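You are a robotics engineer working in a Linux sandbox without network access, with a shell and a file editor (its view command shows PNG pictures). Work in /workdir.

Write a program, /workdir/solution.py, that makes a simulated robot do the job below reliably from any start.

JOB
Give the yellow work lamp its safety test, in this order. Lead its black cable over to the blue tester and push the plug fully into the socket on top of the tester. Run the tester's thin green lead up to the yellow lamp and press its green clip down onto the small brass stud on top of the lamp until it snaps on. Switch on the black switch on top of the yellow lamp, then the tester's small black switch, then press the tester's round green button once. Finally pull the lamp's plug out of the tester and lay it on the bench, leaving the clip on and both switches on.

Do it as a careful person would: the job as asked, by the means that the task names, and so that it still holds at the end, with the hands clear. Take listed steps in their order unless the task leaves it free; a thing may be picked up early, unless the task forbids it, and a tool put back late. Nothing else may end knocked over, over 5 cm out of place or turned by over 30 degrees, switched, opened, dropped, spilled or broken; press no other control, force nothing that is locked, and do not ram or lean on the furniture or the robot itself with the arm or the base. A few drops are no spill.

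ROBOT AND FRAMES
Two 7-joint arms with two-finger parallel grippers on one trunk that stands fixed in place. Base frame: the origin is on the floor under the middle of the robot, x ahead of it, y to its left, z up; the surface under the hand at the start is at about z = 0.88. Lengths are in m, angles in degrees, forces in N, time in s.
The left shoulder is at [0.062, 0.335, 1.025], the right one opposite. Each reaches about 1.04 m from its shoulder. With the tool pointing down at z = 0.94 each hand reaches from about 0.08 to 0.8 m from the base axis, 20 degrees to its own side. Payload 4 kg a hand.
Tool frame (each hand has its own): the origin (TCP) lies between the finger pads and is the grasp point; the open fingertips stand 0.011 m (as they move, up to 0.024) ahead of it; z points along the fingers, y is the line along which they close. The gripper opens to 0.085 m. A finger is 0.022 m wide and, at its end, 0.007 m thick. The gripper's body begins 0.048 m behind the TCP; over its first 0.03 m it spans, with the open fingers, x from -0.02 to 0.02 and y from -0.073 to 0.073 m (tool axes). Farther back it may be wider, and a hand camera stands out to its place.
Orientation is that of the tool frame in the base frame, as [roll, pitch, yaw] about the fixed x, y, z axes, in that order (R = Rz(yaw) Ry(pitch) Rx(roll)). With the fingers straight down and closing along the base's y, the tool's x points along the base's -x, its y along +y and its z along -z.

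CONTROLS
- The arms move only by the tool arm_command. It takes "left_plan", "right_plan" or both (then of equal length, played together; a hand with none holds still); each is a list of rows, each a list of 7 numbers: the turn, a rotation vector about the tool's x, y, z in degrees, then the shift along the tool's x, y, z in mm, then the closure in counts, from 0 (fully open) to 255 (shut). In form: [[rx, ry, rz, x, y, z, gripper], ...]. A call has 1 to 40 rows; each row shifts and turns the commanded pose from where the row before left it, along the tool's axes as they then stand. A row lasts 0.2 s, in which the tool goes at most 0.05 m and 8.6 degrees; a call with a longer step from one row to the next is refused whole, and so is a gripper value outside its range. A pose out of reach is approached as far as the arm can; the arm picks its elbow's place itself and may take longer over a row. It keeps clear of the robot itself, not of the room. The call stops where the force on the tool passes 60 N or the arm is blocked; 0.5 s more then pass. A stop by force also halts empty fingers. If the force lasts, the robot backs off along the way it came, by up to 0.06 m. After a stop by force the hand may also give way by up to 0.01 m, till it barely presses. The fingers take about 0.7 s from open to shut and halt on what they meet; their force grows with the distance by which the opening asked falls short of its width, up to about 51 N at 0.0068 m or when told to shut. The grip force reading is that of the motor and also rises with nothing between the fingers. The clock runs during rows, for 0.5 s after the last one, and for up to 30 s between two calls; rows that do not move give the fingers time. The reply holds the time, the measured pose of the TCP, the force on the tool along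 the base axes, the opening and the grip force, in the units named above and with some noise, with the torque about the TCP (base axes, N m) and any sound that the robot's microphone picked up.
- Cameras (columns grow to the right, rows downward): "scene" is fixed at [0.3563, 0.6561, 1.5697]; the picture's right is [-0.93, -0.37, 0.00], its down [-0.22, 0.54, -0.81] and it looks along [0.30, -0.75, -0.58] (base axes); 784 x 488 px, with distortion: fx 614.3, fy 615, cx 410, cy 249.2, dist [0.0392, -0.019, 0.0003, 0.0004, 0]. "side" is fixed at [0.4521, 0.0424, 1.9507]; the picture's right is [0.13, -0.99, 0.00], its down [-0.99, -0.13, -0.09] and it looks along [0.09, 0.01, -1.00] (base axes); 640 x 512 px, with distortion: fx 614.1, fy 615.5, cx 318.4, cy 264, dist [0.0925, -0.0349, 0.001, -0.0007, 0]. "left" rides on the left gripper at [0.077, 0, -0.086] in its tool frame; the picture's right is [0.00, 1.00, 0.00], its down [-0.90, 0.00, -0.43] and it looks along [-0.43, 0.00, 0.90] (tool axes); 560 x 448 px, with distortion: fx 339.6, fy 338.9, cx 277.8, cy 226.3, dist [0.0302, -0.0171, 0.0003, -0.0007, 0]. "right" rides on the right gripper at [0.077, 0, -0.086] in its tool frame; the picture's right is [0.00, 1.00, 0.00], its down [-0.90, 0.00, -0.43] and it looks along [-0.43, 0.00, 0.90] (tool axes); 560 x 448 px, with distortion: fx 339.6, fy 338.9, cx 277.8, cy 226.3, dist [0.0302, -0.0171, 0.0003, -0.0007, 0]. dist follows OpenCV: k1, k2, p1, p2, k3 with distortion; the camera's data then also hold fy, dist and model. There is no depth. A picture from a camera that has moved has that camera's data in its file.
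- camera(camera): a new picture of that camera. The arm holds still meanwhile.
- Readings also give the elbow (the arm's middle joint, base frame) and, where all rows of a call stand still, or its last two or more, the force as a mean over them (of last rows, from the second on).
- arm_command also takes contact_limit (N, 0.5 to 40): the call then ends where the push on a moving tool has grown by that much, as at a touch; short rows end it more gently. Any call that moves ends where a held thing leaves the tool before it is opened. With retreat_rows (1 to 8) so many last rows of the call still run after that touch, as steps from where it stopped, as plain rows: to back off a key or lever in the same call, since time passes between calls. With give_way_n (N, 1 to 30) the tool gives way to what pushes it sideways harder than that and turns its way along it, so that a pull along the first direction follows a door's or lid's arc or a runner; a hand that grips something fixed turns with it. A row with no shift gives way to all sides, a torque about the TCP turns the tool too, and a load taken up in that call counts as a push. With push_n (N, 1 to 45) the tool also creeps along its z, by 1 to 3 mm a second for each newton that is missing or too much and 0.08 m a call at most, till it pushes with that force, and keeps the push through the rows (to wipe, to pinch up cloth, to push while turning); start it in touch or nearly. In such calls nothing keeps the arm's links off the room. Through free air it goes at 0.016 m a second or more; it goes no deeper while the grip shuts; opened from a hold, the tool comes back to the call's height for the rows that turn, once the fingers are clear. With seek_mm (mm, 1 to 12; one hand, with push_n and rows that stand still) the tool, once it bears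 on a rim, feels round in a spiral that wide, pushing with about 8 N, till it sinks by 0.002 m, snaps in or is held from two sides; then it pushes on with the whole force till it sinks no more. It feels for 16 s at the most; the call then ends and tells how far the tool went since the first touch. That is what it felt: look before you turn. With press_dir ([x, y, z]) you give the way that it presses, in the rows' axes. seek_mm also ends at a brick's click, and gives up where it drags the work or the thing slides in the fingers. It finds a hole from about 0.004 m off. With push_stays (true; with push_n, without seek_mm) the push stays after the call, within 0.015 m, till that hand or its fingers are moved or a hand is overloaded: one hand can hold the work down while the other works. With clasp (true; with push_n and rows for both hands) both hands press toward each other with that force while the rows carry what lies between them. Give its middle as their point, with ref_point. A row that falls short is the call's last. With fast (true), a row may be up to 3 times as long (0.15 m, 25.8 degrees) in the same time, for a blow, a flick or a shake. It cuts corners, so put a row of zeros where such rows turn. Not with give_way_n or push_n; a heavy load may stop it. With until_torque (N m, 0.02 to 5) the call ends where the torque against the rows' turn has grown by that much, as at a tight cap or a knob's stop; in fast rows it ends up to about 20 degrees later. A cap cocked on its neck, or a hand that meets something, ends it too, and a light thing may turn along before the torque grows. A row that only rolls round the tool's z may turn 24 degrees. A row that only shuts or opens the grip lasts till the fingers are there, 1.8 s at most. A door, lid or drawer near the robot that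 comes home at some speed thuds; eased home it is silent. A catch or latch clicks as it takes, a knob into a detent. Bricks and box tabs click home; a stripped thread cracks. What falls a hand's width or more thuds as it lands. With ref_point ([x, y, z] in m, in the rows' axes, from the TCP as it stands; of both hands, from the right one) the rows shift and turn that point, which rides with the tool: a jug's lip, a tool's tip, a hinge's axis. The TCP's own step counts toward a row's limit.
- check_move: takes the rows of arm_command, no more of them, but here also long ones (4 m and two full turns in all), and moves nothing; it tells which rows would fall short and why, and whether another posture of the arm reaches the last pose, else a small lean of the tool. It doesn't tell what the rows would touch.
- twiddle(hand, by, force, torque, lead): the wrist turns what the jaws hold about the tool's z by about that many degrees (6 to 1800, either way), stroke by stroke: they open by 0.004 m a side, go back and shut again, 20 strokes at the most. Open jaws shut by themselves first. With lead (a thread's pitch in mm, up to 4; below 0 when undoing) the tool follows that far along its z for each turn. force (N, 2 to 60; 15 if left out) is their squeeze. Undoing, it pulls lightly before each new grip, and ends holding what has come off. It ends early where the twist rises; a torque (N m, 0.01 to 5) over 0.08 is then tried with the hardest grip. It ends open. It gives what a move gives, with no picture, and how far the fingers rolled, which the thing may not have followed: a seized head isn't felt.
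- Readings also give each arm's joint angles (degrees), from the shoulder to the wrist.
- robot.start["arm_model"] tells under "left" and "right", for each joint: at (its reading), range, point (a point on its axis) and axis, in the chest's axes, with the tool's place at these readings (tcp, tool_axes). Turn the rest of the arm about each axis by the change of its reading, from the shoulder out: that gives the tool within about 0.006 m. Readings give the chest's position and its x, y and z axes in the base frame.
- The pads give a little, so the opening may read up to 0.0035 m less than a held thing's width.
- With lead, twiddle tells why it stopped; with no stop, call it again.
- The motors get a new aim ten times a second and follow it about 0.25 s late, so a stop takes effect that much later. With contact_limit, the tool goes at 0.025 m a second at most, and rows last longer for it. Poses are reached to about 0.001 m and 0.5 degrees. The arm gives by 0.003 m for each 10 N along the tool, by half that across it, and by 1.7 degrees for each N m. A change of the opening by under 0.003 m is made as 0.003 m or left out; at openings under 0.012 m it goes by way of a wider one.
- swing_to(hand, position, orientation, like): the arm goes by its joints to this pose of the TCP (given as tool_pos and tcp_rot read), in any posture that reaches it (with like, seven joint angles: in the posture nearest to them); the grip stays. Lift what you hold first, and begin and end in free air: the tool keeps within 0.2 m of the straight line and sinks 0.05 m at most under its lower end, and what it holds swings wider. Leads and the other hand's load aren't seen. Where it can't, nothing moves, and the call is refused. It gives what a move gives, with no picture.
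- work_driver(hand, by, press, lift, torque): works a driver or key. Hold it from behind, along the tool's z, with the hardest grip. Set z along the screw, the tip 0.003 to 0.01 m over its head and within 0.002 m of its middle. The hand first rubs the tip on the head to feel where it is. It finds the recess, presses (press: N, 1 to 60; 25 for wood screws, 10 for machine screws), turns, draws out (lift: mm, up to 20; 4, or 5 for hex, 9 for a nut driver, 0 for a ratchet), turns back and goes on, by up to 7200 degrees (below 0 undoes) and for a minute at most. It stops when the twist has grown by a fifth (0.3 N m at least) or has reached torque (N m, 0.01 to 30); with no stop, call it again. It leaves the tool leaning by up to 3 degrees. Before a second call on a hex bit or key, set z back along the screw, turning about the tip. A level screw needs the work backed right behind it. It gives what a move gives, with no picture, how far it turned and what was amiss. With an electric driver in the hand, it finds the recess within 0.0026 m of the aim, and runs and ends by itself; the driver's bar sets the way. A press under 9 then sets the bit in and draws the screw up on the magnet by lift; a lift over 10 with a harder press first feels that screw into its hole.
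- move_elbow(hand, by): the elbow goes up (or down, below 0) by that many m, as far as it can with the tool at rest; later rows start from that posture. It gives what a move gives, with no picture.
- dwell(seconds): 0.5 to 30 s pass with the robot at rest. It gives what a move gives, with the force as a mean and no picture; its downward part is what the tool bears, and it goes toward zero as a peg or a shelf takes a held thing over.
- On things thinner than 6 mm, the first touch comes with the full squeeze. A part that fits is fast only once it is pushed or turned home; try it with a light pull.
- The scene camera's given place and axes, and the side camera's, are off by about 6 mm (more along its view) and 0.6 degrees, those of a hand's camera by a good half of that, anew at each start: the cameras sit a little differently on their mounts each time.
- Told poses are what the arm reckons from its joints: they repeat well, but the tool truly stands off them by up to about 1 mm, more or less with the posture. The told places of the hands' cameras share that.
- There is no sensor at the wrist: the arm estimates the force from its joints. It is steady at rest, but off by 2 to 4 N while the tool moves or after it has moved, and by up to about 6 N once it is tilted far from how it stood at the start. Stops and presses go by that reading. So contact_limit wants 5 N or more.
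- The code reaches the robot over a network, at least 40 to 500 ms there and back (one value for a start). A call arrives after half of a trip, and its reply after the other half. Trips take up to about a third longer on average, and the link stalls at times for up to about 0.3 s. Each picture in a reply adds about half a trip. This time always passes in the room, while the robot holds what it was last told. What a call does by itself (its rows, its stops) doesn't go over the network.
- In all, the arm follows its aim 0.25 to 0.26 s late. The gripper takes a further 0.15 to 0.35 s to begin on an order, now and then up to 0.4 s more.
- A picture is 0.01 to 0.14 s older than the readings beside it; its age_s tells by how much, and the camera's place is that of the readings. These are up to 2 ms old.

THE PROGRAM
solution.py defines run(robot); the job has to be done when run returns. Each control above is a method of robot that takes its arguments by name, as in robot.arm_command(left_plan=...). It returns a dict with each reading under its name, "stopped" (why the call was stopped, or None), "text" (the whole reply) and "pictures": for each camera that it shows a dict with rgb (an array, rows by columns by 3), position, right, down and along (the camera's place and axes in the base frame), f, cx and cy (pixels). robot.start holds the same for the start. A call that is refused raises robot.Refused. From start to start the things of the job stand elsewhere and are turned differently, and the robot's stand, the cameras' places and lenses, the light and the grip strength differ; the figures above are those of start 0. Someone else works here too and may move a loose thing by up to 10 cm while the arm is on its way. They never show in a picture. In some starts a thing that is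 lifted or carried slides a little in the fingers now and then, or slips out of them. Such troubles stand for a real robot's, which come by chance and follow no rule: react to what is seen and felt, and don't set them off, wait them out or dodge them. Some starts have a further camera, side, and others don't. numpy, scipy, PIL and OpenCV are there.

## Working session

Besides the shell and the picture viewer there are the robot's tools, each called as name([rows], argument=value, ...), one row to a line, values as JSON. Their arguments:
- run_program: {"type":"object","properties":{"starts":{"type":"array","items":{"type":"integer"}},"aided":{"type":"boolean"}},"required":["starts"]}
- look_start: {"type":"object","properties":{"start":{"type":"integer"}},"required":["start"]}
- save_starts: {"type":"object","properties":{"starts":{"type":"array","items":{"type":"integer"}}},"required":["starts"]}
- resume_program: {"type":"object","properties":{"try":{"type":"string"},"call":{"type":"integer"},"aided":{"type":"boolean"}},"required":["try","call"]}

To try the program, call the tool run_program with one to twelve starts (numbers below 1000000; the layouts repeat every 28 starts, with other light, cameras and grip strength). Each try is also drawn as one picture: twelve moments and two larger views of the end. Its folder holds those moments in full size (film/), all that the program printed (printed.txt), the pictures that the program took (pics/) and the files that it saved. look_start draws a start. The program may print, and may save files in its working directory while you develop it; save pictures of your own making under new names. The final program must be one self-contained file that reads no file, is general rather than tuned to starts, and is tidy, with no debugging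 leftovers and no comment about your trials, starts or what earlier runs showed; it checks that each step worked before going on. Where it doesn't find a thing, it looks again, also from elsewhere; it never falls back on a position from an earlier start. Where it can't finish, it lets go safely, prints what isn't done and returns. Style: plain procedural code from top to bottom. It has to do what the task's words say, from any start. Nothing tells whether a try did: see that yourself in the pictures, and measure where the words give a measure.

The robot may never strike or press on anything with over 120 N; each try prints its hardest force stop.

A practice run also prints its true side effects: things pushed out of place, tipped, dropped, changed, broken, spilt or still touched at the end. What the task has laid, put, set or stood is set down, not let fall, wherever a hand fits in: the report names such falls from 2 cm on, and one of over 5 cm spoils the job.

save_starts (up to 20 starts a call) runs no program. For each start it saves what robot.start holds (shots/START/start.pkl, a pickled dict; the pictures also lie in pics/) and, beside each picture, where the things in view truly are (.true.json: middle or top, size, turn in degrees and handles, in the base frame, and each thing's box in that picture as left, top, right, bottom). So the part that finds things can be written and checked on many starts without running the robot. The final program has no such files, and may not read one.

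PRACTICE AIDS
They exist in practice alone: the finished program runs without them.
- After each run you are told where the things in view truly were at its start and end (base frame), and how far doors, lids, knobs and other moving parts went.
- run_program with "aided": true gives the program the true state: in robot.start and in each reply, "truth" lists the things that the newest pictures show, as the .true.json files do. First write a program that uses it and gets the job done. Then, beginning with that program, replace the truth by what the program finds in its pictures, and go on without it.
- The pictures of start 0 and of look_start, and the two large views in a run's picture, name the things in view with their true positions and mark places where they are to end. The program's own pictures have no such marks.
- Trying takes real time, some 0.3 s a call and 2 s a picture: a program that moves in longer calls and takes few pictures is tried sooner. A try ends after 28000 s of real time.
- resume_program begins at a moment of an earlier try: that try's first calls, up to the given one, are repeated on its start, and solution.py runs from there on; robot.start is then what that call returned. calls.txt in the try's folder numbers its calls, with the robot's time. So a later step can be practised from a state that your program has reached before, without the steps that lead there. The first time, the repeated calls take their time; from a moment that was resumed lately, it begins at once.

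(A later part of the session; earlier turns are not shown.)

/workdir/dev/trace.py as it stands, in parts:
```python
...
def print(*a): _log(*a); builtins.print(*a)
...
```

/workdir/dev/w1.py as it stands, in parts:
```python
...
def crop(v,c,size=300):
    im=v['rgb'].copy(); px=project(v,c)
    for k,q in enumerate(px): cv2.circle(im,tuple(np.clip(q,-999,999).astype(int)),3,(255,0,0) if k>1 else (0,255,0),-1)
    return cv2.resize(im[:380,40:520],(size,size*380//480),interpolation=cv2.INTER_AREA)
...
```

View /tmp/a.png

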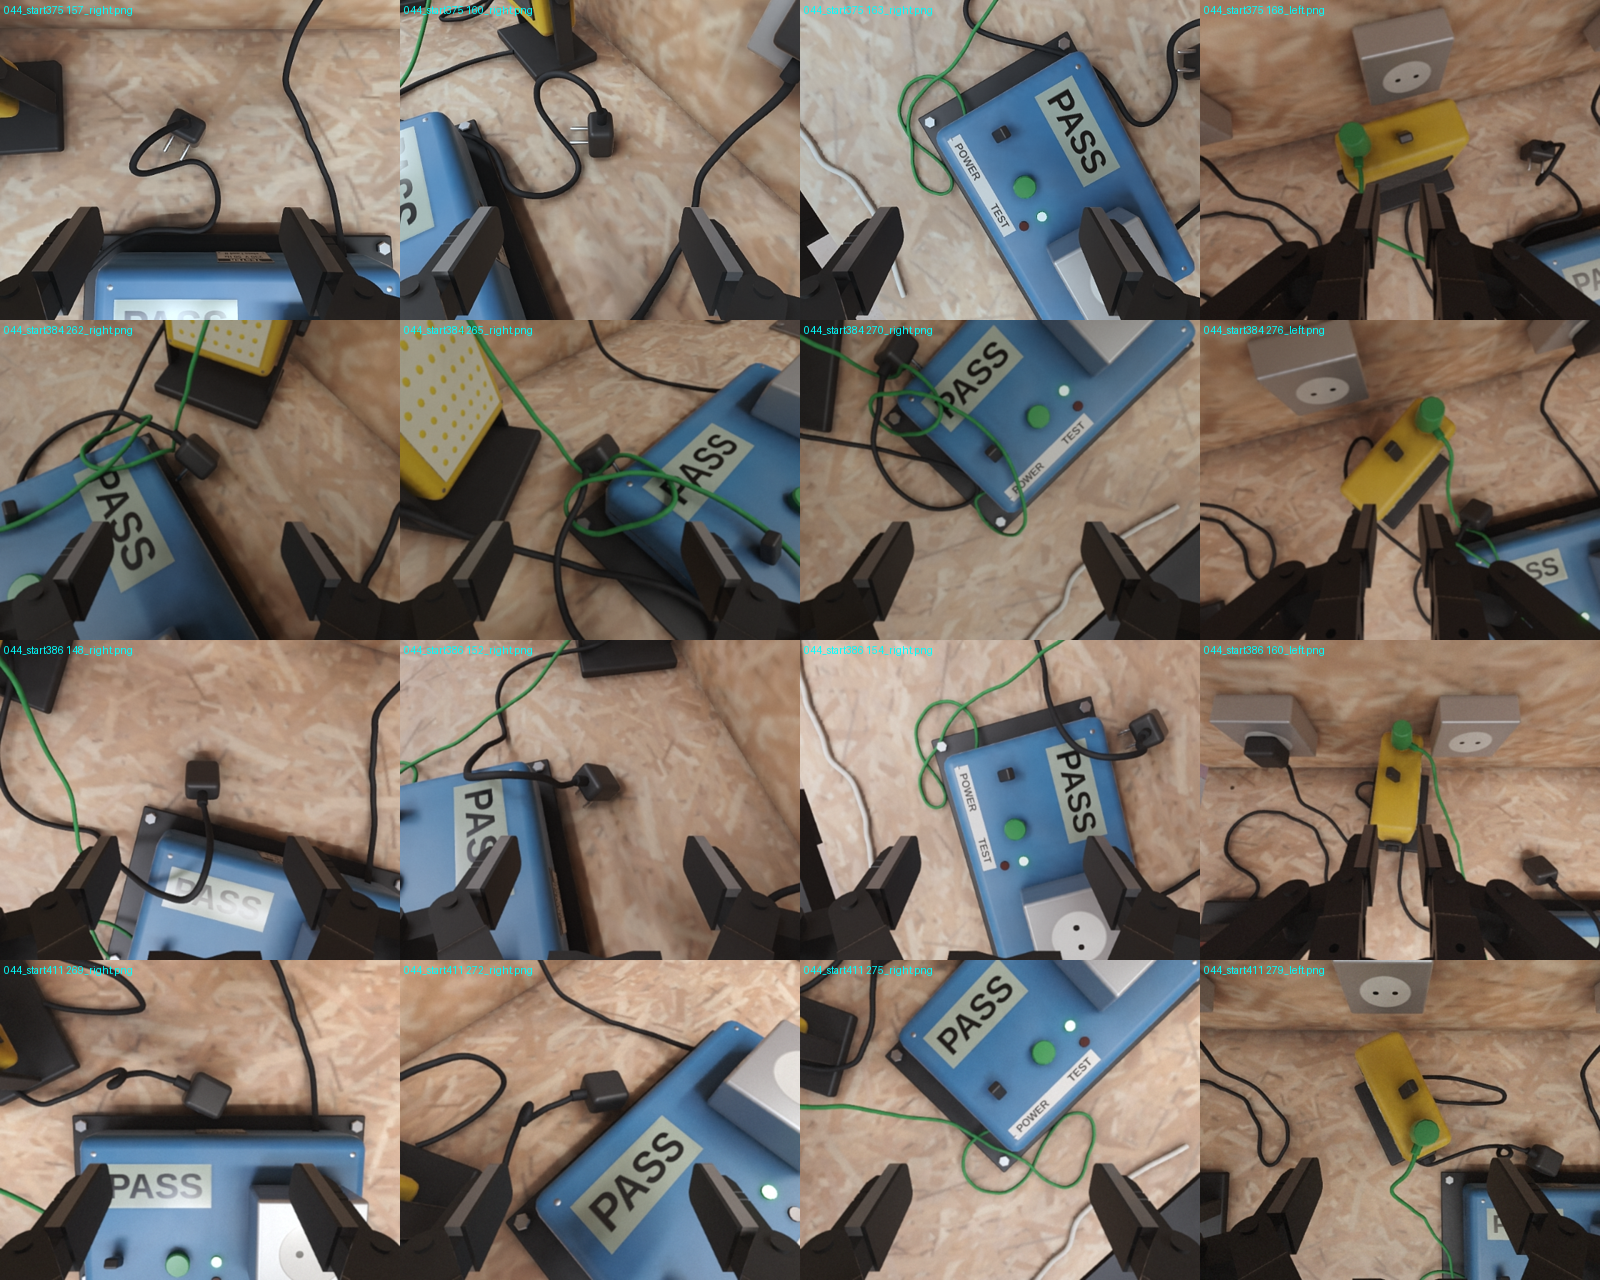

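View /workdir/runs/044_start368/film.png

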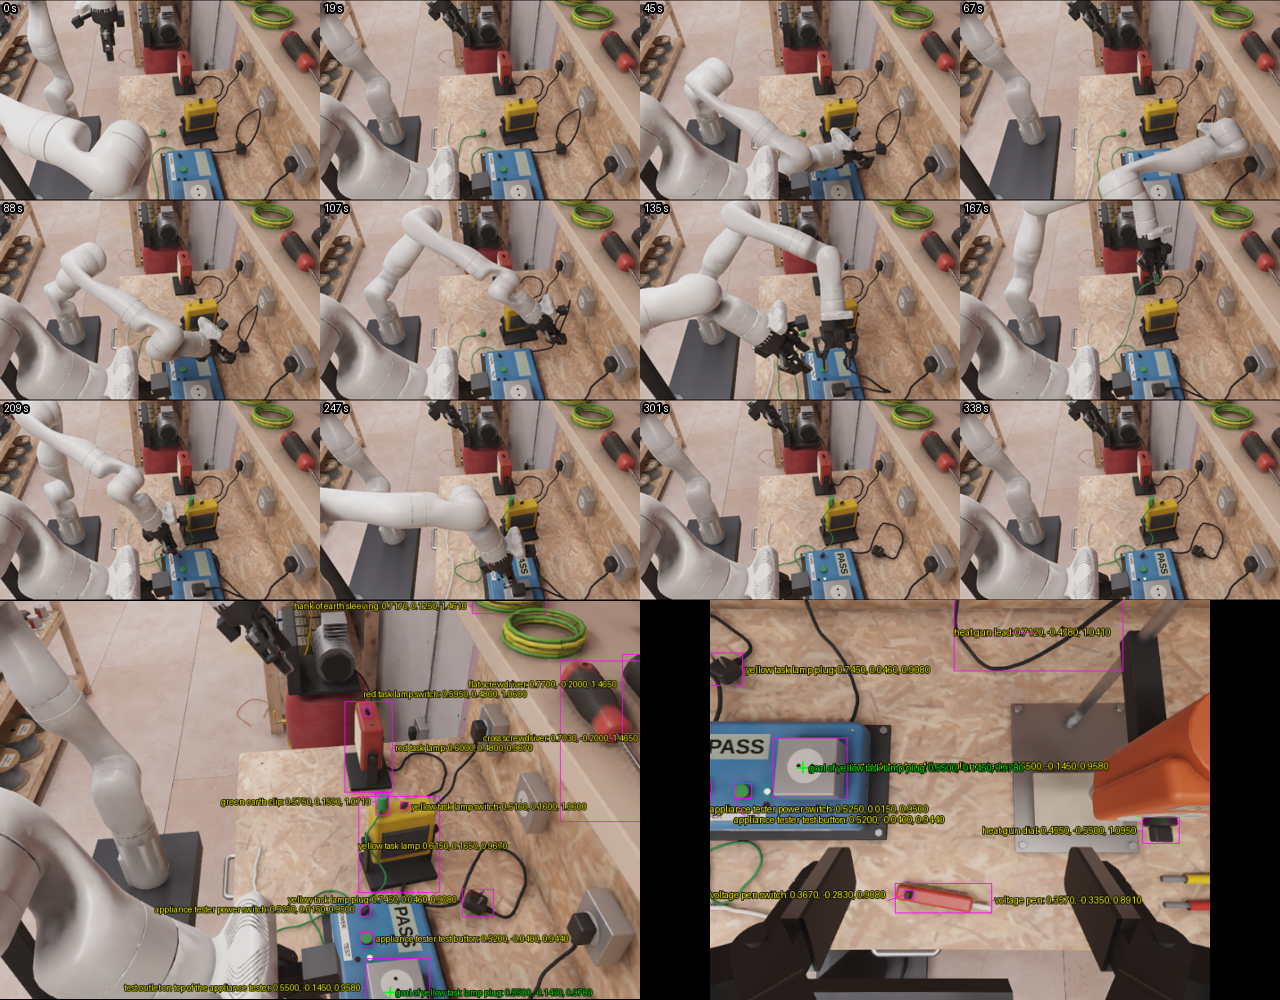

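View /workdir/runs/044_start384/film.png

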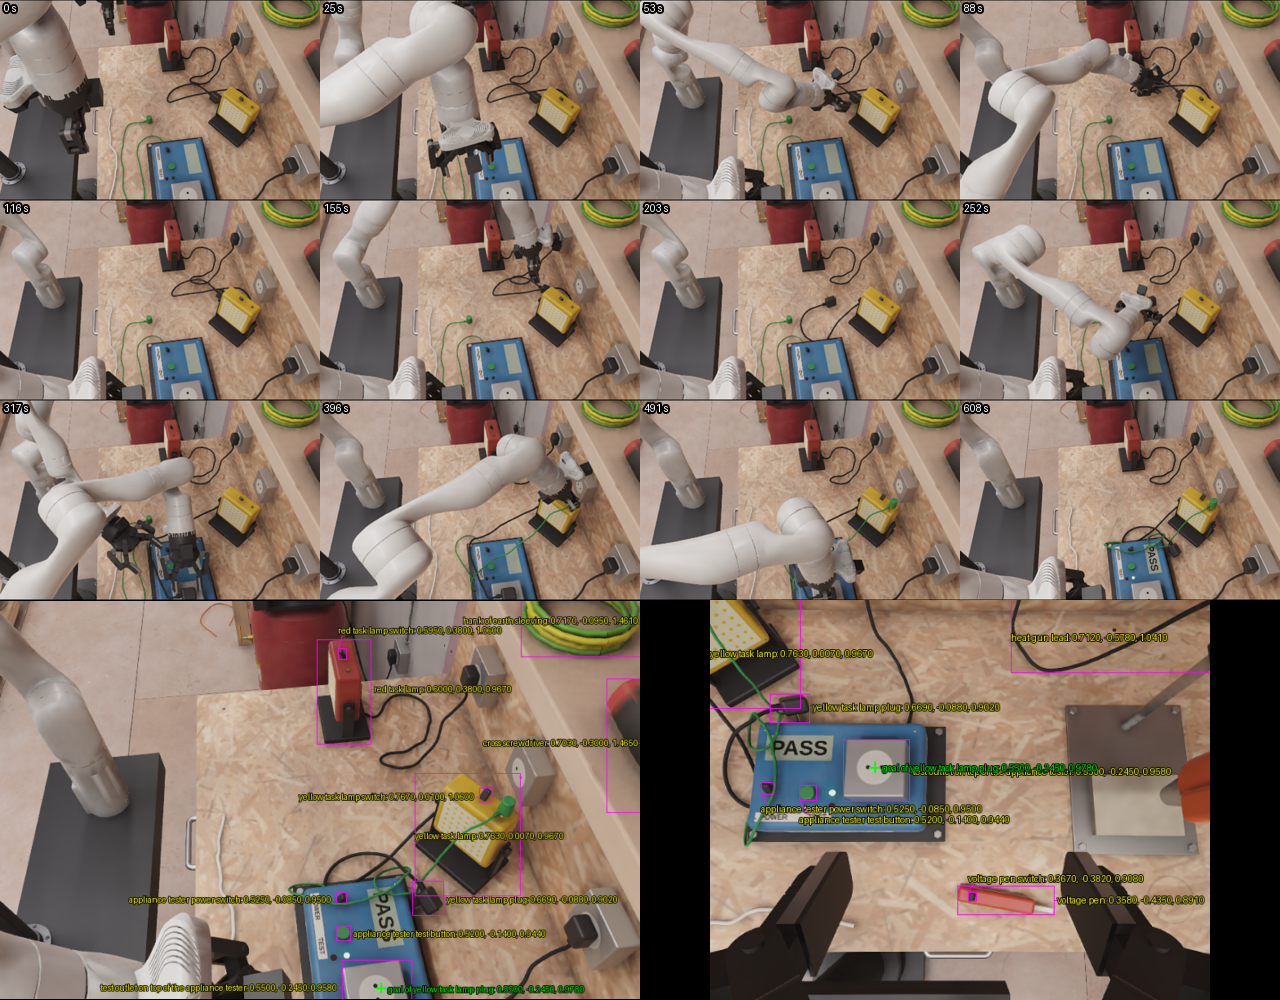

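```bash
cd /workdir; cat dev/parts/70_carry.py
```

```text
# ---------------------------------------------------------------- picking up and carrying

# The openings that the jaws read on the plug: its sides, its ends, its neck, and from its top to the tips of its pins.
SIDES, ENDS, NECK, PINS = 0.0363, 0.0402, 0.0102, 0.044

# The same across and along the clip, and on its lead.
BARREL, LENGTH, LEAD = 0.0217, 0.0345, 0.003

# Grips that are only good for moving a thing to a better place on the bench.
MAKESHIFT = (NECK, PINS, LENGTH, LEAD)

# How much wider than a thing the jaws open.
SPARE = 0.022

# Balls that cover a thing, in its own frame.
BULK = {"plug": np.array([[0, 0, -0.004, 0.028]]), "clip": np.array([[0, 0, -0.004, 0.013], [0, 0, 0.006, 0.013]])}


def grip_pose(middle, around, lean, depth, width):
    """A tool pose from above a thing, closing along its y turned by around; the fingertips pass middle by depth."""
    rotation = turn(UP, around) @ turn((0, 1, 0), -lean) @ np.diag([1.0, -1.0, -1.0])
    return backed(frame(rotation, middle), tip_reach(width) - depth)


def depth_for(lean, room=0.0112):
    """How far leaning fingertips may pass a thing's middle and still keep off what is this far under it."""
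    return (room - 0.011 * abs(math.sin(math.radians(lean)))) / math.cos(math.radians(lean))


def last_pose(name):
    """How a thing lies, or how it lay before it was picked up."""
    return known[name] if name in known else known["taken from"]


def grips_on_lying_clip():
    """Grips that close level, across the clip and along it; beside the black cable they are shallow, to miss it."""
    clip, across, along = last_pose("clip"), [], []
    beside_cable = (np.linalg.norm(known["cable"] - clip[:3, 3], axis=1) < 0.025).any()
    upward, rooms = bearing(clip[2, :3]), (0.0035,) if beside_cable else (0.0085, 0.0065)
    lying = frame(turn(UP, upward) @ turn((0, 1, 0), 90))
    for side, room, slant in itertools.product((-1, 1), rooms, range(-30, 51, 10)):
        around, depth, shallow = upward + 90 + 90 * side, depth_for(slant, room), (0.0085 - room) / 0.002
        middle = (0, 0, min(0.006, 0.008 - slant / 1e4))
        across.append((grip_pose(middle, around, side * (90 - slant), depth, BARREL), shallow + (side < 0)))
        along.append((lying @ grip_pose((0, 0, 0), 90 * side, slant, depth, LENGTH), 6 + shallow + (slant / 30) ** 2))
    return {BARREL: across, LENGTH: along}


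def grips_on_lead():
    """Grips on the clip's lead, with the fingertips down to what the clip rests on."""
    clip, lead, grips = last_pose("clip"), known["lead"], []
    for index, back, lean in itertools.product((3, 4, 5), (0, 180), range(-30, 31, 10)):
        spot = (*lead[index, :2], clip[2, 3] - resting_height(clip))
        pose = grip_pose(spot, bearing(lead[index + 1] - lead[index - 1]) + back, lean, depth_for(lean, -0.0005), LEAD)
        grips.append((inverse(clip) @ pose, 2 * (index + 1) + (lean / 20) ** 2))
    return grips


def grips_on_lying_plug():
    """Grips that close level on the plug's top and on the tips of its pins."""
    plug, grips = last_pose("plug"), []
    middle = plug[:3, 3] - 0.008 * level(bearing(plug[:3, 2]))
    for side, askew, lean in itertools.product((-90, 90), (0, -20, 20), range(-60, 61, 10)):
        pose = grip_pose(middle, bearing(plug[:3, 2]) + side + askew, lean, depth_for(lean, 0.012), PINS)
        grips.append((inverse(plug) @ pose, 7 + (lean / 40) ** 2 + abs(askew) / 5))
    return grips


def resting_height(clip):
    """How high the middle of the clip is over what it stands or lies on."""
    return 0.017 if clip[2, 2] > 0.5 else 0.011


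def grips_for(name):
    """For each width that a thing may be held by: tool poses in its own frame, each with a cost."""
    leans = range(-70, 71, 10)
    if name == "clip" and last_pose(name)[2, 2] < 0.5:
        return {**grips_on_lying_clip(), LEAD: grips_on_lead()}
    if name == "clip":
        return {BARREL: [(grip_pose((0, 0, 0.006), around, lean, depth_for(lean), BARREL), ((lean - 15) / 50) ** 2)
                         for around in range(0, 360, 20) for lean in leans], LEAD: grips_on_lead()}
    grips = {SIDES: [(grip_pose((0, along, 0), around, lean, depth_for(lean), SIDES),
                      ((lean - 15) / 50) ** 2 + 150 * abs(along))
                     for along in (0, -0.011, 0.009) for around in (90, 270) for lean in leans],
             ENDS: [(grip_pose((0, 0, 0), around, side * lean, -0.0075, ENDS), 4 + (lean / 60) ** 2)
                    for around in (0, 180) for side in (-1, 1) for lean in range(40, 141, 10)]}
    if not plug_in_socket():
        necks = [frame(turn((0, 1, 0), roll), (0, -0.035, 0.001)) for roll in range(0, 360, 15)]
        grips[NECK] = [(neck @ grip_pose((0, 0, 0), around, side * lean, 0.006, NECK), 6 + (lean / 40) ** 2)
                       for neck in necks for around, side in ((90, 1), (270, -1)) for lean in (0, 20, 40)]
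    if abs(last_pose(name)[2, 2]) < 0.6:
        grips[PINS] = grips_on_lying_plug()
    return grips


def load_of(name, hold):
    return np.c_[placed(hold, BULK[name][:, :3]), BULK[name][:, 3]]


def cost_of_working(hand, name, poses, width):
    """A cost for gripping or letting go at these tool poses; off the bench, that goes with a hard push or pull."""
    at_work, drawn_back = (awkwardness(hand, tools, width, None, (name, "other arm"))
                           for tools in (shifted(poses, 0.002 * UP), backed(poses, 0.055)))
    return 0.7 * at_work + 0.5 * drawn_back + effort(hand, poses) * (poses[:, 2, 3] > BENCH_Z + 0.1)


def cost_of_placing(hand, name, goals, grips, width):
    """A cost for each of the goals, which are poses of the thing with their own costs, and each of the grips."""
    places = np.array([goal @ grips for goal, _ in goals])
    costs = cost_of_working(hand, name, places.reshape(-1, 4, 4), width + SPARE / 2).reshape(len(goals), -1)
    return costs + [[cost] for _, cost in goals]


def turned_from(start, goals):
    """The goals, dearer by the turn from start, which twists the thing's cable."""
    return [(goal, cost + (turn_between(goal, start) / 120) ** 2) for goal, cost in goals]


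def wrist_heading(hand, poses):
    """How tool poses are turned about the upright, counted the way round that the wrist's range allows."""
    arm = bearing(backed(poses, WRIST_TO_TCP)[..., :3, 3] - shoulder(hand))
    heading = np.degrees(np.arctan2(poses[..., 1, 0] + poses[..., 0, 1], poses[..., 0, 0] - poses[..., 1, 1]))
    return arm + wrapped(heading - arm)


def sweep_round_lamp(start, goal):
    """The angle by which the plug goes round the lamp from start to goal, the way that winds the cable less round it.

    Between the lamp and the wall there has to be room for the hand.
    """
    lamp = known["lamp"]
    back, first, last = (bearing(way) for way in (lamp[:3, 1], (start - lamp)[:3, 3], (goal - lamp)[:3, 3]))
    wound, short = wrapped(first - back), wrapped(last - first)

    def cost(sweep):
        cramped = room_at(lamp[:3, 3] + 0.11 * level(first + sweep / 2), boxes_of("wall")) < 0.1
        return abs(wound + sweep) + abs(sweep) + 1000 * cramped

    return short if abs(short) < 110 else min(short, short - math.copysign(360, short), key=cost)


def cost_of_coiling(hand, name, goals, grips):
    """For each of the goals and grips, a cost for a coil of cable round the plug, which tends to get under it."""
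    if name != "plug":
        return 0.0
    start, ends = last_pose(name), np.array([goal for goal, _ in goals])
    spins = wrist_heading(hand, ends[:, None] @ grips) - wrist_heading(hand, start @ grips)
    windings = known["winding"] + np.array([[sweep_round_lamp(start, end)] for end in ends]) - spins
    return (np.maximum(np.abs(windings) - 130, 0) / 37) ** 2 + (np.maximum(np.abs(spins) - 180, 0) / 60) ** 2


def cable_in_jaws(pose, width):
    """A cost for the cable that the fingers would meet on their way to this pose, and more if it runs across them."""
    x, y, z = placed(inverse(pose), known["cable"]).T
    near = (np.abs(x) < 0.025) & (np.abs(y) < width / 2 + 0.009) & (z > -0.1) & (z < 0.026)
    if near.sum() < 5:
        return 0.0
    course = np.linalg.eigh(np.cov(x[near], y[near]))[1][:, -1]
    return math.sqrt(np.clip((0.016 - np.abs(x[near])) / 0.008, 0, 1).sum()) * (0.3 + course[0] ** 2)


def cost_of_picking(hand, name, poses, width):
    """A cost for gripping a thing at these tool poses; the socket takes a pull that needs the wrist near the body."""
    costs = cost_of_working(hand, name, poses, width + SPARE)
    for index in np.flatnonzero(np.isfinite(costs)):
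        costs[index] += cable_in_jaws(poses[index], width + SPARE)
    for tried_hand, tried in known["tried"]:
        alike = (distance_between(poses, tried) < 0.02) * np.clip(1.5 - turn_between(poses, tried) / 22, 0, 2)
        costs += alike * (2.5 if tried_hand == hand else 0.5)
    if name == "plug" and plug_in_socket():
        wrists = backed(poses, WRIST_TO_TCP)[:, :2, 3]
        costs += ((np.linalg.norm(wrists - shoulder(hand)[:2], axis=1) - 0.44) / 0.04) ** 2
    return costs


def plan_carry(name, goals):
    """Ways to take a thing to one of the goals or else to a better place on the bench, the best first.

    Each is a hand, the tool's pose in the thing's frame and the width held.
    """
    plans, halts = [], stopovers(name, goals)
    for hand, (width, choices) in itertools.product(HANDS, grips_for(name).items()):
        grips = np.array([grip for grip, _ in choices])
        costs = cost_of_picking(hand, name, known[name] @ grips, width) + [cost for _, cost in choices]
        usable, onward = np.argsort(costs)[:np.isfinite(costs).sum()], np.full(len(grips), np.inf)
        for ends, some in (([] if width in MAKESHIFT else goals, usable[:150]), (halts, usable[:16])):
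            if ends and len(some):
                placing = cost_of_placing(hand, name, turned_from(known[name], ends), grips[some], width)
                placing += cost_of_coiling(hand, name, ends, grips[some])
                onward[some] = np.minimum(onward[some], placing.min(axis=0))
        plans += [(cost, hand, grip, width) for cost, grip in zip(costs + onward, grips) if np.isfinite(cost)]
    return [plan[1:] for plan in sorted(plans, key=lambda plan: plan[0])]


def best_goal(hand, name, goals):
    """The goal that suits the way in which the hand holds the thing, or None."""
    grip = inverse(known["hold"])[None]
    costs = cost_of_placing(hand, name, turned_from(held_pose(hand), goals), grip, known["grip width"])
    costs += cost_of_coiling(hand, name, goals, grip)
    return goals[np.argmin(costs)][0] if np.isfinite(costs.min()) else None


def cost_of_going_on(name, poses, goals):
    """For each of these poses on the bench, a cost for the best way to take the thing from there to a goal."""
    best = np.full(len(poses), 80.0)
    for hand, (width, choices) in itertools.product(HANDS, grips_for(name).items()):
        if width not in MAKESHIFT:
            grips = np.array([grip for grip, _ in choices])
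            costs = cost_of_placing(hand, name, goals, grips, width).min(axis=0) + [cost for _, cost in choices]
            for index in np.argsort(costs)[:min(14, np.isfinite(costs).sum())]:
                best = np.minimum(best, costs[index] + cost_of_working(hand, name, poses @ grips[index], width + SPARE))
    return best


def bench_goals(name, onward):
    """Poses on free parts of the bench round the tester, each with a cost that includes the way to any onward goals.

    The plug stands on its pins or lies on its side, best between tester and wall. The clip stands or lies as it did,
    on the robot's side, where its lead does not cross the black cable.
    """
    if name == "plug":
        stances = [(turn((0, 1, 0), roll), PLUG_HALF[0], 0 if onward else 8) for roll in (-90, 90)]
        stances.append((np.eye(3), 0.031, 0))
        spots = [(x, y, 8 * math.hypot(x - 0.16, y - 0.15) + 25 * max(0, -x))
                 for x in (-0.16, -0.05, 0.04, 0.15, 0.2) for y in (0.11, 0.17, 0.23, 0.29)]
    else:
        stances = [(last_pose(name)[:3, :3], resting_height(last_pose(name)), 0)]
        spots = [(x, y, 15 * math.hypot(x + 0.13, y - 0.3))
                 for x in (-0.17, -0.13, -0.08) for y in (0.1, 0.18, 0.27, 0.32, 0.38)]
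    poses, costs = [], []
    for (x, y, spot_cost), (stance, height, cost) in itertools.product(spots, stances):
        spot = placed(known["tester"], (x, y, height))
        room = room_at(spot, obstacles(("bench", name)))
        cost += spot_cost + 20 * max(0, 0.08 - room)
        for yaw in range(0, 360, 45) if room > 0.045 else ():
            poses.append(frame(turn(UP, yaw) @ stance, spot))
            costs.append(cost + (name == "plug") * (wrapped(yaw - 135) / 120) ** 2)
    if onward and poses:
        costs = costs + 0.4 * cost_of_going_on(name, np.array(poses), onward)
    return list(zip(poses, costs))


def stopovers(name, goals):
    """The poses on the bench, dearer by the new grip that they take, and the more so the more there have been."""
    surcharge = (20 if name == "plug" else 35) + 5 * known["laid down"].count(name)
    return [(pose, cost + surcharge) for pose, cost in bench_goals(name, goals)]


def holds(hand):
    """Whether the jaws are shut on the thing last gripped."""
    return known["holder"] == hand and opening(hand) > 0.6 * known["grip width"]


def let_go(hand, width):
    """Opens the fingers and draws them back."""
    known["holder"] = None
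    set_fingers(hand, width)
    forget_strain(hand)
    move(hand, backed(aim(hand), 0.02), shifted(backed(aim(hand), 0.045), 0.015 * UP), pace=0.015)


def spread_cable(hand, name, pose, width):
    """Opens shut fingers just short of the thing, which pushes strands of cable out of their way to this pose."""
    tips = np.array([(x, y, tip_reach(0)) for x in np.linspace(-0.011, 0.011, 7) for y in (-0.007, 0.007)])
    stops = [backed(pose, back) for back in np.arange(0.055, 0.0, -0.001)]
    free = list(itertools.takewhile(lambda stop: room_at(placed(stop, tips), boxes_of(name)).min() > 0.001, stops))
    if free:
        move(hand, free[-1], pace=0.005, contact_limit=6)
    set_fingers(hand, width + SPARE)


def close_on(hand, name, grip, width):
    """From just above the thing, places it once more and grips it; tells whether it is held well enough.

    With the cable caught too, the grip is not firm; that will do to move a plug out of a place where grips failed.
    """
    view, in_socket = take_picture(hand), name == "plug" and plug_in_socket()
    if width != LEAD and not (in_socket and socket_is_filled([view])):
        pose, share = fit([view], SHAPES[name], known[name], (0.002, 0.002, 0.001, 1, 1, 2), (14, 8, 5, 3, 2))
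        if share < 0.3:
            return False
        sunk = BENCH_Z + resting_height(pose) - pose[2, 3] if name == "clip" else 0.0
        known[name] = shifted(pose, max(sunk, 0.0) * UP)
    pose, way = known[name] @ grip, [backed(known[name] @ grip, 0.035)]
    if opening(hand) < width:
        spread_cable(hand, name, pose, width)
        way = []
    if not move(hand, *way, pose, pace=0.005, contact_limit=12) or off_aim(hand, 0.003):
        let_go(hand, width + SPARE)
        return False
    set_fingers(hand, 0)
    excess = opening(hand) - width
    fits = abs(excess) < (0.0017 if name == "plug" else 0.0021)
    may_be_loose = width in (NECK, PINS) or name == "plug" and not in_socket and known["tried"]
    if not (fits or may_be_loose and -0.004 < excess < 0.012):
        let_go(hand, width + SPARE)
        return False
    firm = fits and width not in MAKESHIFT
    known.update({"holder": hand, "hold": inverse(grip), "held": name, "firm": firm, "grip width": opening(hand)})
    known["taken from"] = known.pop(name)
    return True


def nudge(name):
    """Pushes a thing that lies too awkwardly for any grip toward more room, with shut fingertips."""
    middle = np.r_[known[name][:2, 3], max(known[name][2, 3] - 0.008, BENCH_Z + 0.012)]
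    hand, strokes, costs = nearer_hand(middle), [], []
    for way, heading, tilt in itertools.product(range(0, 360, 30), range(-90, 91, 30), (0, 20, 40)):
        touch = backed(tool_pose(middle, heading, tilt), tip_reach(0))
        strokes.append([shifted(touch, along * level(way)) for along in (-0.045, 0.0, 0.04)])
        room = room_at(middle + 0.07 * level(way), obstacles(("bench", name)))
        costs.append(100 * max(0, 0.1 - room) + level(way)[0] + known["random"].uniform())
    park(other_hand(hand))
    for poses, leave_out in zip(np.swapaxes(strokes, 0, 1), ((), (name,), (name,))):
        costs = costs + awkwardness(hand, poses, 0.0, None, leave_out) / 3
    stroke = strokes[np.argmin(costs)]
    want_fingers(hand, 0)
    if np.isfinite(costs.min()) and travel(hand, backed(stroke[0], 0.05)):
        move(hand, *stroke, pace=0.005, contact_limit=10)
        move(hand, backed(aim(hand), 0.05), pace=0.015)


def take_hold(name, goals):
    """Grips the plug or the clip, fit for one of the goals or else for the bench; gives the hand, or None."""
    in_socket, plans = name == "plug" and plug_in_socket(), plan_carry(name, goals)
    if not plans and not in_socket:
        nudge(name)
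    for hand, grip, width in plans[:4]:
        pose = known[name] @ grip
        comes_shut = width not in (NECK, LEAD) and (in_socket or cable_in_jaws(pose, width + SPARE) > 0)
        want_fingers(hand, 0 if comes_shut else width + SPARE)
        if distance_between(aim(other_hand(hand)), pose) < 0.35:
            park(other_hand(hand))
        arrived = travel(hand, backed(pose, 0.055))
        if arrived and in_socket:
            swing_elbow_in(hand)
        if arrived and close_on(hand, name, grip, width):
            return hand
        known["tried"].append((hand, pose))
        if arrived:
            break
    return None


def lift(hand):
    """Lifts what was just gripped back the way the fingers came; tells whether it came along."""
    out = shifted(backed(aim(hand), 0.03), 0.004 * UP)
    return move(hand, out, shifted(out, 0.02 * UP), pace=0.012) and holds(hand)


def check_hold(hand, name, views):
    """Measures how the thing sits in the fingers, from views of this very moment; tells whether it has stayed put.

    It can only slide along the pads.
    """
    colour, parts, floor = SHAPES[name]
    shape, tool = (colour, [placed(known["hold"], part) for part in parts], floor), measured(hand)
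    pose, share = fit(views, shape, tool, (0.001, 0.0003, 0.001, 0.3, 1.5, 0.3), (10, 6, 3, 2))
    slid, slid_share = fit(views, shape, tool, (0.004, 0.0005, 0.004, 0.5, 4, 0.5), (30, 20, 12, 6, 3, 2))
    has_slid = slid_share > share + 0.15
    if max(share, slid_share) > 0.3:
        known["hold"] = inverse(tool) @ (slid if has_slid else pose) @ known["hold"]
    return share > 0.3 and not has_slid


def check_hold_from_aside(hand, name):
    """Measures how the thing sits in the fingers with the help of the other hand's camera."""
    closing = measured(hand)[:3, 1]
    side = look_at(other_hand(hand), held_pose(hand)[:3, 3], 0.24, lambda ways: 4 * (1 - np.abs(ways @ closing)))
    check_hold(hand, name, [view for view in (take_picture(hand), side) if view])


def held_pose(hand):
    return measured(hand) @ known["hold"]


def carry(hand, name, goal):
    """Takes the held thing to a pose, keeping it low; tells whether it is there and still held."""
    def height(route):
        return 3 * max(0, route[:, 2, 3].max() - max(route[-1, 2, 3], aim(hand)[2, 3]))

    tool, load = goal @ inverse(known["hold"]), load_of(name, known["hold"])
    return travel(hand, tool, load, pace=0.025, extra_cost=height) and holds(hand)


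def carry_over(hand, name, goals):
    """Takes the held thing just over the best of the goals that there is a way to; gives that goal, or None."""
    for _ in range(4):
        goal = best_goal(hand, name, goals) if goals and holds(hand) else None
        if goal is None or carry(hand, name, shifted(goal, 0.02 * UP)):
            return goal
        goals = [(pose, cost) for pose, cost in goals
                 if distance_between(pose, goal) > 0.01 or turn_between(pose, goal) > 50]
    return None


def lead_round_lamp(hand, goal):
    """Where the lamp is in the way, takes the plug low past it."""
    lamp, here = known["lamp"], held_pose(hand)
    start, sweep = bearing((here - lamp)[:3, 3]), sweep_round_lamp(here, goal)
    if abs(sweep) >= 110:
        halfway = np.array([frame(pose[:3, :3], lamp[:3, 3] + reach * level(start + sweep / 2) + rise * UP)
                            for pose in between(here, goal, (0, 0.25, 0.5, 0.75, 1))
                            for reach in (0.11, 0.14, 0.17) for rise in (0.09, 0.13)])
        costs = awkwardness(hand, halfway @ inverse(known["hold"]), opening(hand), load_of("plug", known["hold"]))
        costs += 5 * halfway[:, 2, 3] + turn_between(halfway, here) / 200
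        if np.isfinite(costs.min()):
            carry(hand, "plug", halfway[np.argmin(costs)])


def lay_down(hand, name, onward=()):
    """Sets the held thing down on the bench, handy for any onward goals, or failing that right below, and lets go."""
    if holds(hand):
        carry_over(hand, name, bench_goals(name, onward))
    if holds(hand):
        move(hand, shifted(aim(hand), (BENCH_Z + 0.005 - held_pose(hand)[2, 3]) * UP), pace=0.003, contact_limit=6)
    if holds(hand):
        known[name] = held_pose(hand)
        known["laid down"].append(name)
    let_go(hand, known["grip width"] + SPARE)
    travel(hand, shifted(backed(aim(hand), 0.03), 0.03 * UP), pace=0.02)


def put_away(hand, name, goals):
    """After a try that failed: lays down what is still held, handy for the next try, and looks over the bench anew."""
    lay_down(hand, name, goals)
    survey()
```

```bash
cd /workdir; python3 - <<'E'
from PIL import Image, ImageDraw
import glob,os
fs=sorted(glob.glob('runs/044_start379/film/*.png'))
print(fs)
sheet=Image.new('RGB',(1600,1280))
for i,f in enumerate([fs[0],fs[2],fs[3],fs[4]]):
    im=Image.open(f).convert('RGB'); w,h=im.size
    im=im.crop((int(w*.12),int(h*.35),int(w*.72),int(h*1.0))).resize((400,320))
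    ImageDraw.Draw(im).text((4,4),'379 '+os.path.basename(f),fill=(0,255,255))
    sheet.paste(im,(i*400,0))
ps=sorted(glob.glob('runs/044_start379/pics/*.png'))
print([os.path.basename(p) for p in ps[:40]])
for i,p in enumerate(ps[14:22]):
    im=Image.open(p).convert('RGB').resize((400,320)); ImageDraw.Draw(im).text((4,4),'379 '+os.path.basename(p),fill=(0,255,255))
    sheet.paste(im,(i%4*400,320+i//4*320))
ps=sorted(glob.glob('runs/044_start368/pics/*.png'))
for i,p in enumerate(ps[-5:-1]):
    im=Image.open(p).convert('RGB').resize((400,320)); ImageDraw.Draw(im).text((4,4),'368 '+os.path.basename(p),fill=(0,255,255))
    sheet.paste(im,(i*400,960))
sheet.save('/tmp/a.png')
E
sed -n 20,60p runs/044_start379/calls.txt | tr '\n' ';'
```

```text
['runs/044_start379/film/00_0s.png', 'runs/044_start379/film/01_16s.png', 'runs/044_start379/film/02_50s.png', 'runs/044_start379/film/03_73s.png', 'runs/044_start379/film/04_95s.png', 'runs/044_start379/film/05_114s.png', 'runs/044_start379/film/06_168s.png', 'runs/044_start379/film/07_199s.png', 'runs/044_start379/film/08_254s.png', 'runs/044_start379/film/09_301s.png', 'runs/044_start379/film/10_374s.png', 'runs/044_start379/film/11_419s.png']
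['000_left.png', '000_right.png', '000_scene.png', '000_side.png', '005_scene.png', '006_side.png', '008_left.png', '009_right.png', '012_left.png', '013_right.png', '015_left.png', '016_right.png', '019_left.png', '020_right.png', '024_left.png', '026_left.png', '029_left.png', '048_scene.png', '049_side.png', '051_left.png', '052_right.png', '055_left.png', '056_right.png', '058_left.png', '059_right.png', '062_left.png', '063_right.png', '068_right.png', '072_right.png', '076_right.png', '079_right.png', '082_right.png', '088_right.png', '092_left.png', '093_right.png', '104_left.png', '105_right.png', '112_left.png', '114_left.png', '116_left.png']
20 42.8 s arm_command;21 43.0 s camera;22 49.9 s arm_command;23 50.2 s camera;24 53.8 s arm_command;25 55.3 s arm_command;26 57.3 s arm_command;27 66.9 s arm_command;28 69.3 s move_elbow;29 71.8 s arm_command;30 73.2 s arm_command;31 75.2 s arm_command;32 77.0 s arm_command;33 81.0 s arm_command;34 82.3 s arm_command;35 83.5 s arm_command;36 86.6 s swing_to;37 87.0 s camera;38 87.4 s camera;39 90.8 s arm_command;40 91.1 s camera;41 91.5 s camera;42 94.8 s arm_command;43 95.1 s camera;44 95.5 s camera;45 97.7 s arm_command;46 98.0 s camera;47 98.4 s camera;48 101.1 s arm_command;49 101.3 s camera;50 101.8 s camera;51 103.5 s arm_command;52 108.2 s arm_command;53 110.4 s move_elbow;54 110.7 s camera;55 114.1 s arm_command;56 116.0 s move_elbow;57 116.2 s camera;58 129.0 s arm_command;59 132.4 s move_elbow;60 132.7 s camera;
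```

View /tmp/a.png

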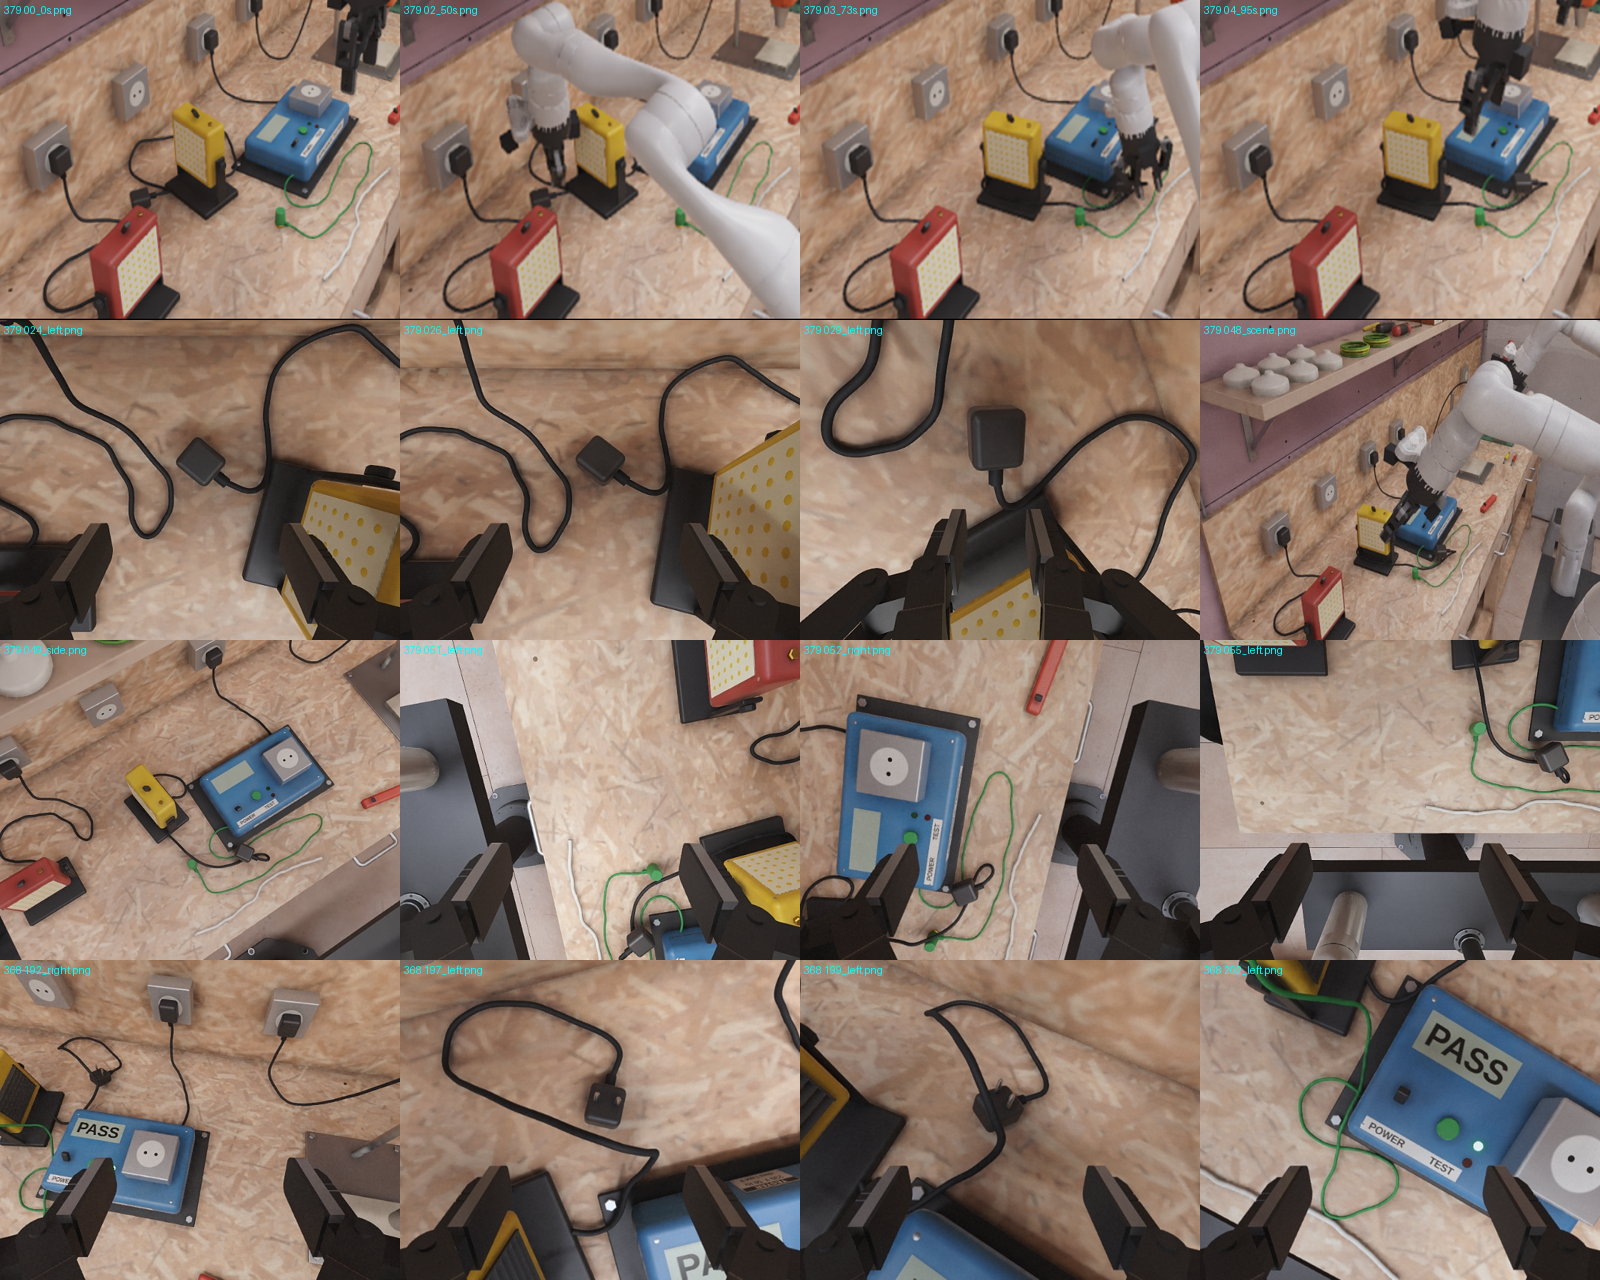

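```bash
cd /workdir; grep -n "lead_round_lamp\|lay_down\|put_away\|winding\|sweep_round_lamp" dev/parts/*.py; sed -n 1,175p dev/parts/80_steps.py
```

```text
dev/parts/60_find.py:333:def measure_winding(views):
dev/parts/60_find.py:338:    known["winding"] = wrapped(np.diff(bearings)).sum()
dev/parts/60_find.py:347:        measure_winding(views)
dev/parts/70_carry.py:128:def sweep_round_lamp(start, goal):
dev/parts/70_carry.py:150:    windings = known["winding"] + np.array([[sweep_round_lamp(start, end)] for end in ends]) - spins
dev/parts/70_carry.py:151:    return (np.maximum(np.abs(windings) - 130, 0) / 37) ** 2 + (np.maximum(np.abs(spins) - 180, 0) / 60) ** 2
dev/parts/70_carry.py:399:def lead_round_lamp(hand, goal):
dev/parts/70_carry.py:402:    start, sweep = bearing((here - lamp)[:3, 3]), sweep_round_lamp(here, goal)
dev/parts/70_carry.py:413:def lay_down(hand, name, onward=()):
dev/parts/70_carry.py:426:def put_away(hand, name, goals):
dev/parts/70_carry.py:428:    lay_down(hand, name, goals)
dev/parts/80_steps.py:40:        lead_round_lamp(hand, socket_goals()[0][0])
dev/parts/80_steps.py:58:    measure_winding(views)
dev/parts/80_steps.py:104:            put_away(hand, "plug", socket_goals())
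dev/parts/80_steps.py:183:            put_away(hand, "clip", stud_goals())
dev/parts/80_steps.py:337:            lay_down(hand, "plug", onward)
dev/parts/99_run.py:30:            lay_down(hand, known["held"])


# ---------------------------------------------------------------- the steps of the test

def push_plug_home(hand):
    """Pushes the held plug down into the socket, feeling for the holes if its pins stand on the face."""
    listen()
    move(hand, shifted(aim(hand), -(above_home(held_pose(hand)) + 0.002) * UP), pace=0.002, contact_limit=8)
    if above_home(held_pose(hand)) > 0.0135:
        press(hand, 15, seek_mm=6)
    press(hand, 25)
    if above_home(held_pose(hand)) > 0.0135 and not heard("snap"):
        return False
    press_till_snap(hand, (45,))
    known["plug"] = held_pose(hand)
    let_go(hand, known["grip width"] + 0.016)
    return True


def bring_in_low(hand, goal):
    """Brings the plug low over the socket from the lamp's side, so that the socket wipes the cable from under it."""
    side, load = known["tester"][:3, 1], load_of("plug", known["hold"])
    for aside, above in ((0.11, 0.012), (0.09, 0.025), (0.06, 0.035)):
        beside = shifted(goal, aside * side + above * UP)
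        if awkwardness(hand, (beside @ inverse(known["hold"]))[None], opening(hand), load)[0] < 20:
            break
    if carry(hand, "plug", beside):
        check_hold(hand, "plug", [take_picture(hand)])
        way = [shifted(goal, away * side + 0.026 * UP) @ inverse(known["hold"]) for away in (0.7 * aside, 0)]
        clear = np.isfinite(trace(hand, [way], opening(hand), load_of("plug", known["hold"]))[0])
        if clear and move(hand, *way, pace=0.01, contact_limit=15):
            return holds(hand)
    return holds(hand) and carry(hand, "plug", shifted(goal, 0.042 * UP))


def insert_plug(hand):
    """Takes the held plug to the socket, lines it up with the help of the other hand's camera and pushes it in."""
    goal = best_goal(hand, "plug", socket_goals() + stopovers("plug", socket_goals())) if known["firm"] else None
    if lift(hand):
        lead_round_lamp(hand, socket_goals()[0][0])
    if goal is None or on_bench(goal) or not holds(hand) or not bring_in_low(hand, goal):
        return False
    for aside in (0.0, 0.0, 0.004, -0.004):
        check_hold_from_aside(hand, "plug")
        above = shifted(goal, 0.024 * UP + aside * np.cross(measured(hand)[:3, 1], UP))
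        settle_at(hand, above @ inverse(known["hold"]))
        if not holds(hand):
            return False
        if push_plug_home(hand):
            return True
        move(hand, shifted(aim(hand), 0.03 * UP), pace=0.01)
    return False


def look_at_plug():
    """Checks on the plug in the socket with both hands' cameras, from where they are, or else looks for it."""
    views = [take_picture(hand) for hand in HANDS]
    measure_winding(views)
    if heard("snap") and socket_is_filled(views):
        return True
    pose, share = fit(views, SHAPES["plug"], known["plug"], (0.003, 0.003, 0.006, 4, 4, 4), (16, 10, 6, 3, 2))
    if share < 0.3:
        return socket_is_filled(views) or find_loose("plug")
    known["plug"] = pose
    return True


def hover_over(top, leave_out):
    """Brings shut fingertips over a point; gives the hand and the pose in which they touch it."""
    poses = np.array([backed(tool_pose(top, heading, tilt), tip_reach(0))
                      for heading in range(-90, 91, 15) for tilt in (0, 10, 20)])
    choices = []
    for hand in HANDS:
        costs = awkwardness(hand, poses, 0.0, None, leave_out + ("other arm",))
        costs += distance_between(poses, aim(hand)) + turn_between(poses, aim(hand)) / 200
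        costs += angle_between(poses[:, :3, 2], -UP) / 20 + (angle_between(poses[:, :3, 0], (1, 0, 0)) / 90) ** 2
        choices += [(cost, hand, pose) for cost, pose in zip(costs, poses) if np.isfinite(cost)]
    for _, hand, pose in sorted(choices, key=lambda choice: choice[0])[:4]:
        park(other_hand(hand))
        want_fingers(hand, 0)
        if travel(hand, shifted(pose, 0.05 * UP)):
            return hand, pose
    return None, None


def press_on_plug():
    """Presses a plug that stands in the socket down with the fingertips."""
    hand, touch = hover_over(placed(known["plug"], PLUG_HALF * UP), ("plug", "socket"))
    if hand:
        move(hand, shifted(touch, 0.01 * UP), pace=0.015)
        move(hand, shifted(touch, -0.02 * UP), pace=0.003, contact_limit=10)
        press_till_snap(hand, (25, 45))
        move(hand, shifted(aim(hand), 0.07 * UP), pace=0.02)


def stand_plug_in_socket():
    for _ in range(12):
        if not find_loose("plug"):
            return False
        if plug_in_socket():
            return True
        hand = take_hold("plug", socket_goals())
        if hand and not insert_plug(hand):
            put_away(hand, "plug", socket_goals())
        elif hand and look_at_plug() and plug_in_socket():
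            return True
    return False


def plug_in():
    """The plug is home once it snaps in. Where hard presses bring no snap, it is taken out for a new try."""
    for tries_left in (2, 1, 0):
        if not stand_plug_in_socket():
            return False
        for _ in range(2):
            if plug_in_socket() and not heard("snap"):
                press_on_plug()
                look_at_plug()
        if plug_in_socket() and (heard("snap") or not tries_left and above_home(known["plug"]) < 0.001):
            known["plug"] = seated(known["plug"])
            return True
        if plug_in_socket() and tries_left:
            unplug(socket_goals())
    return False


def stud_goals():
    """The clip's poses on the stud; its lead had better leave toward the tester and clear of the switch."""
    home = placed(known["lamp"], CLIP_HOME)
    to_tester, to_switch = bearing(placed(known["tester"], LEAD_START) - home), bearing(-known["lamp"][:3, 0])
    leads = np.arange(0, 360, 20)
    costs = (wrapped(leads - to_tester) / 100) ** 2 + 2 * (np.abs(wrapped(leads - to_switch)) < 50)
    return [(frame(turn(UP, lead + 90), home), cost) for lead, cost in zip(leads, costs)]


def snap_clip(hand):
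    """Takes the held clip to the stud and presses till it snaps."""
    for again in (False, True):
        suits = holds(hand) and known["firm"] and best_goal(hand, "clip", stud_goals()) is not None
        view = suits and check_lamp(hand, load_of("clip", known["hold"]))
        goal = carry_over(hand, "clip", stud_goals()) if view else None
        if goal is None:
            return False
        if again or known["taken from"][2, 2] < 0.5 or not check_hold(hand, "clip", [take_picture(hand)]):
            check_hold_from_aside(hand, "clip")
        settle_at(hand, shifted(goal, 0.008 * UP) @ inverse(known["hold"]))
        listen()
        move(hand, shifted(aim(hand), -0.02 * UP), pace=0.002, contact_limit=6)
        touches = holds(hand) and abs(held_pose(hand)[2, 3] - goal[2, 3]) < 0.011
        if touches and not press_till_snap(hand, (18, 30)):
            press(hand, 20, seek_mm=4)
            press_till_snap(hand, (45,))
        if heard("snap"):
            known["clip"] = goal
            let_go(hand, BARREL + 0.016)
            return True
        move(hand, shifted(aim(hand), 0.03 * UP), pace=0.01)
        park(other_hand(hand))
    return False


def clip_is_on(view):
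    pose, share = fit([view], SHAPES["clip"], known["clip"], (0.002, 0.002, 0.002, 2, 2, 20), (12, 8, 5, 3, 2))
    return share > 0.3 and distance_between(pose, known["clip"]) < 0.008


def clip_on():
    hand = nearer_hand(known["lamp"][:3, 3])
    park(other_hand(hand))
    check_lamp(hand)
    for _ in range(8):
        if not find_loose("clip"):
            return False
        if heard("snap") and np.linalg.norm(known["clip"][:3, 3] - placed(known["lamp"], CLIP_HOME)) < 0.006:
            known["clip is on"] = True
```

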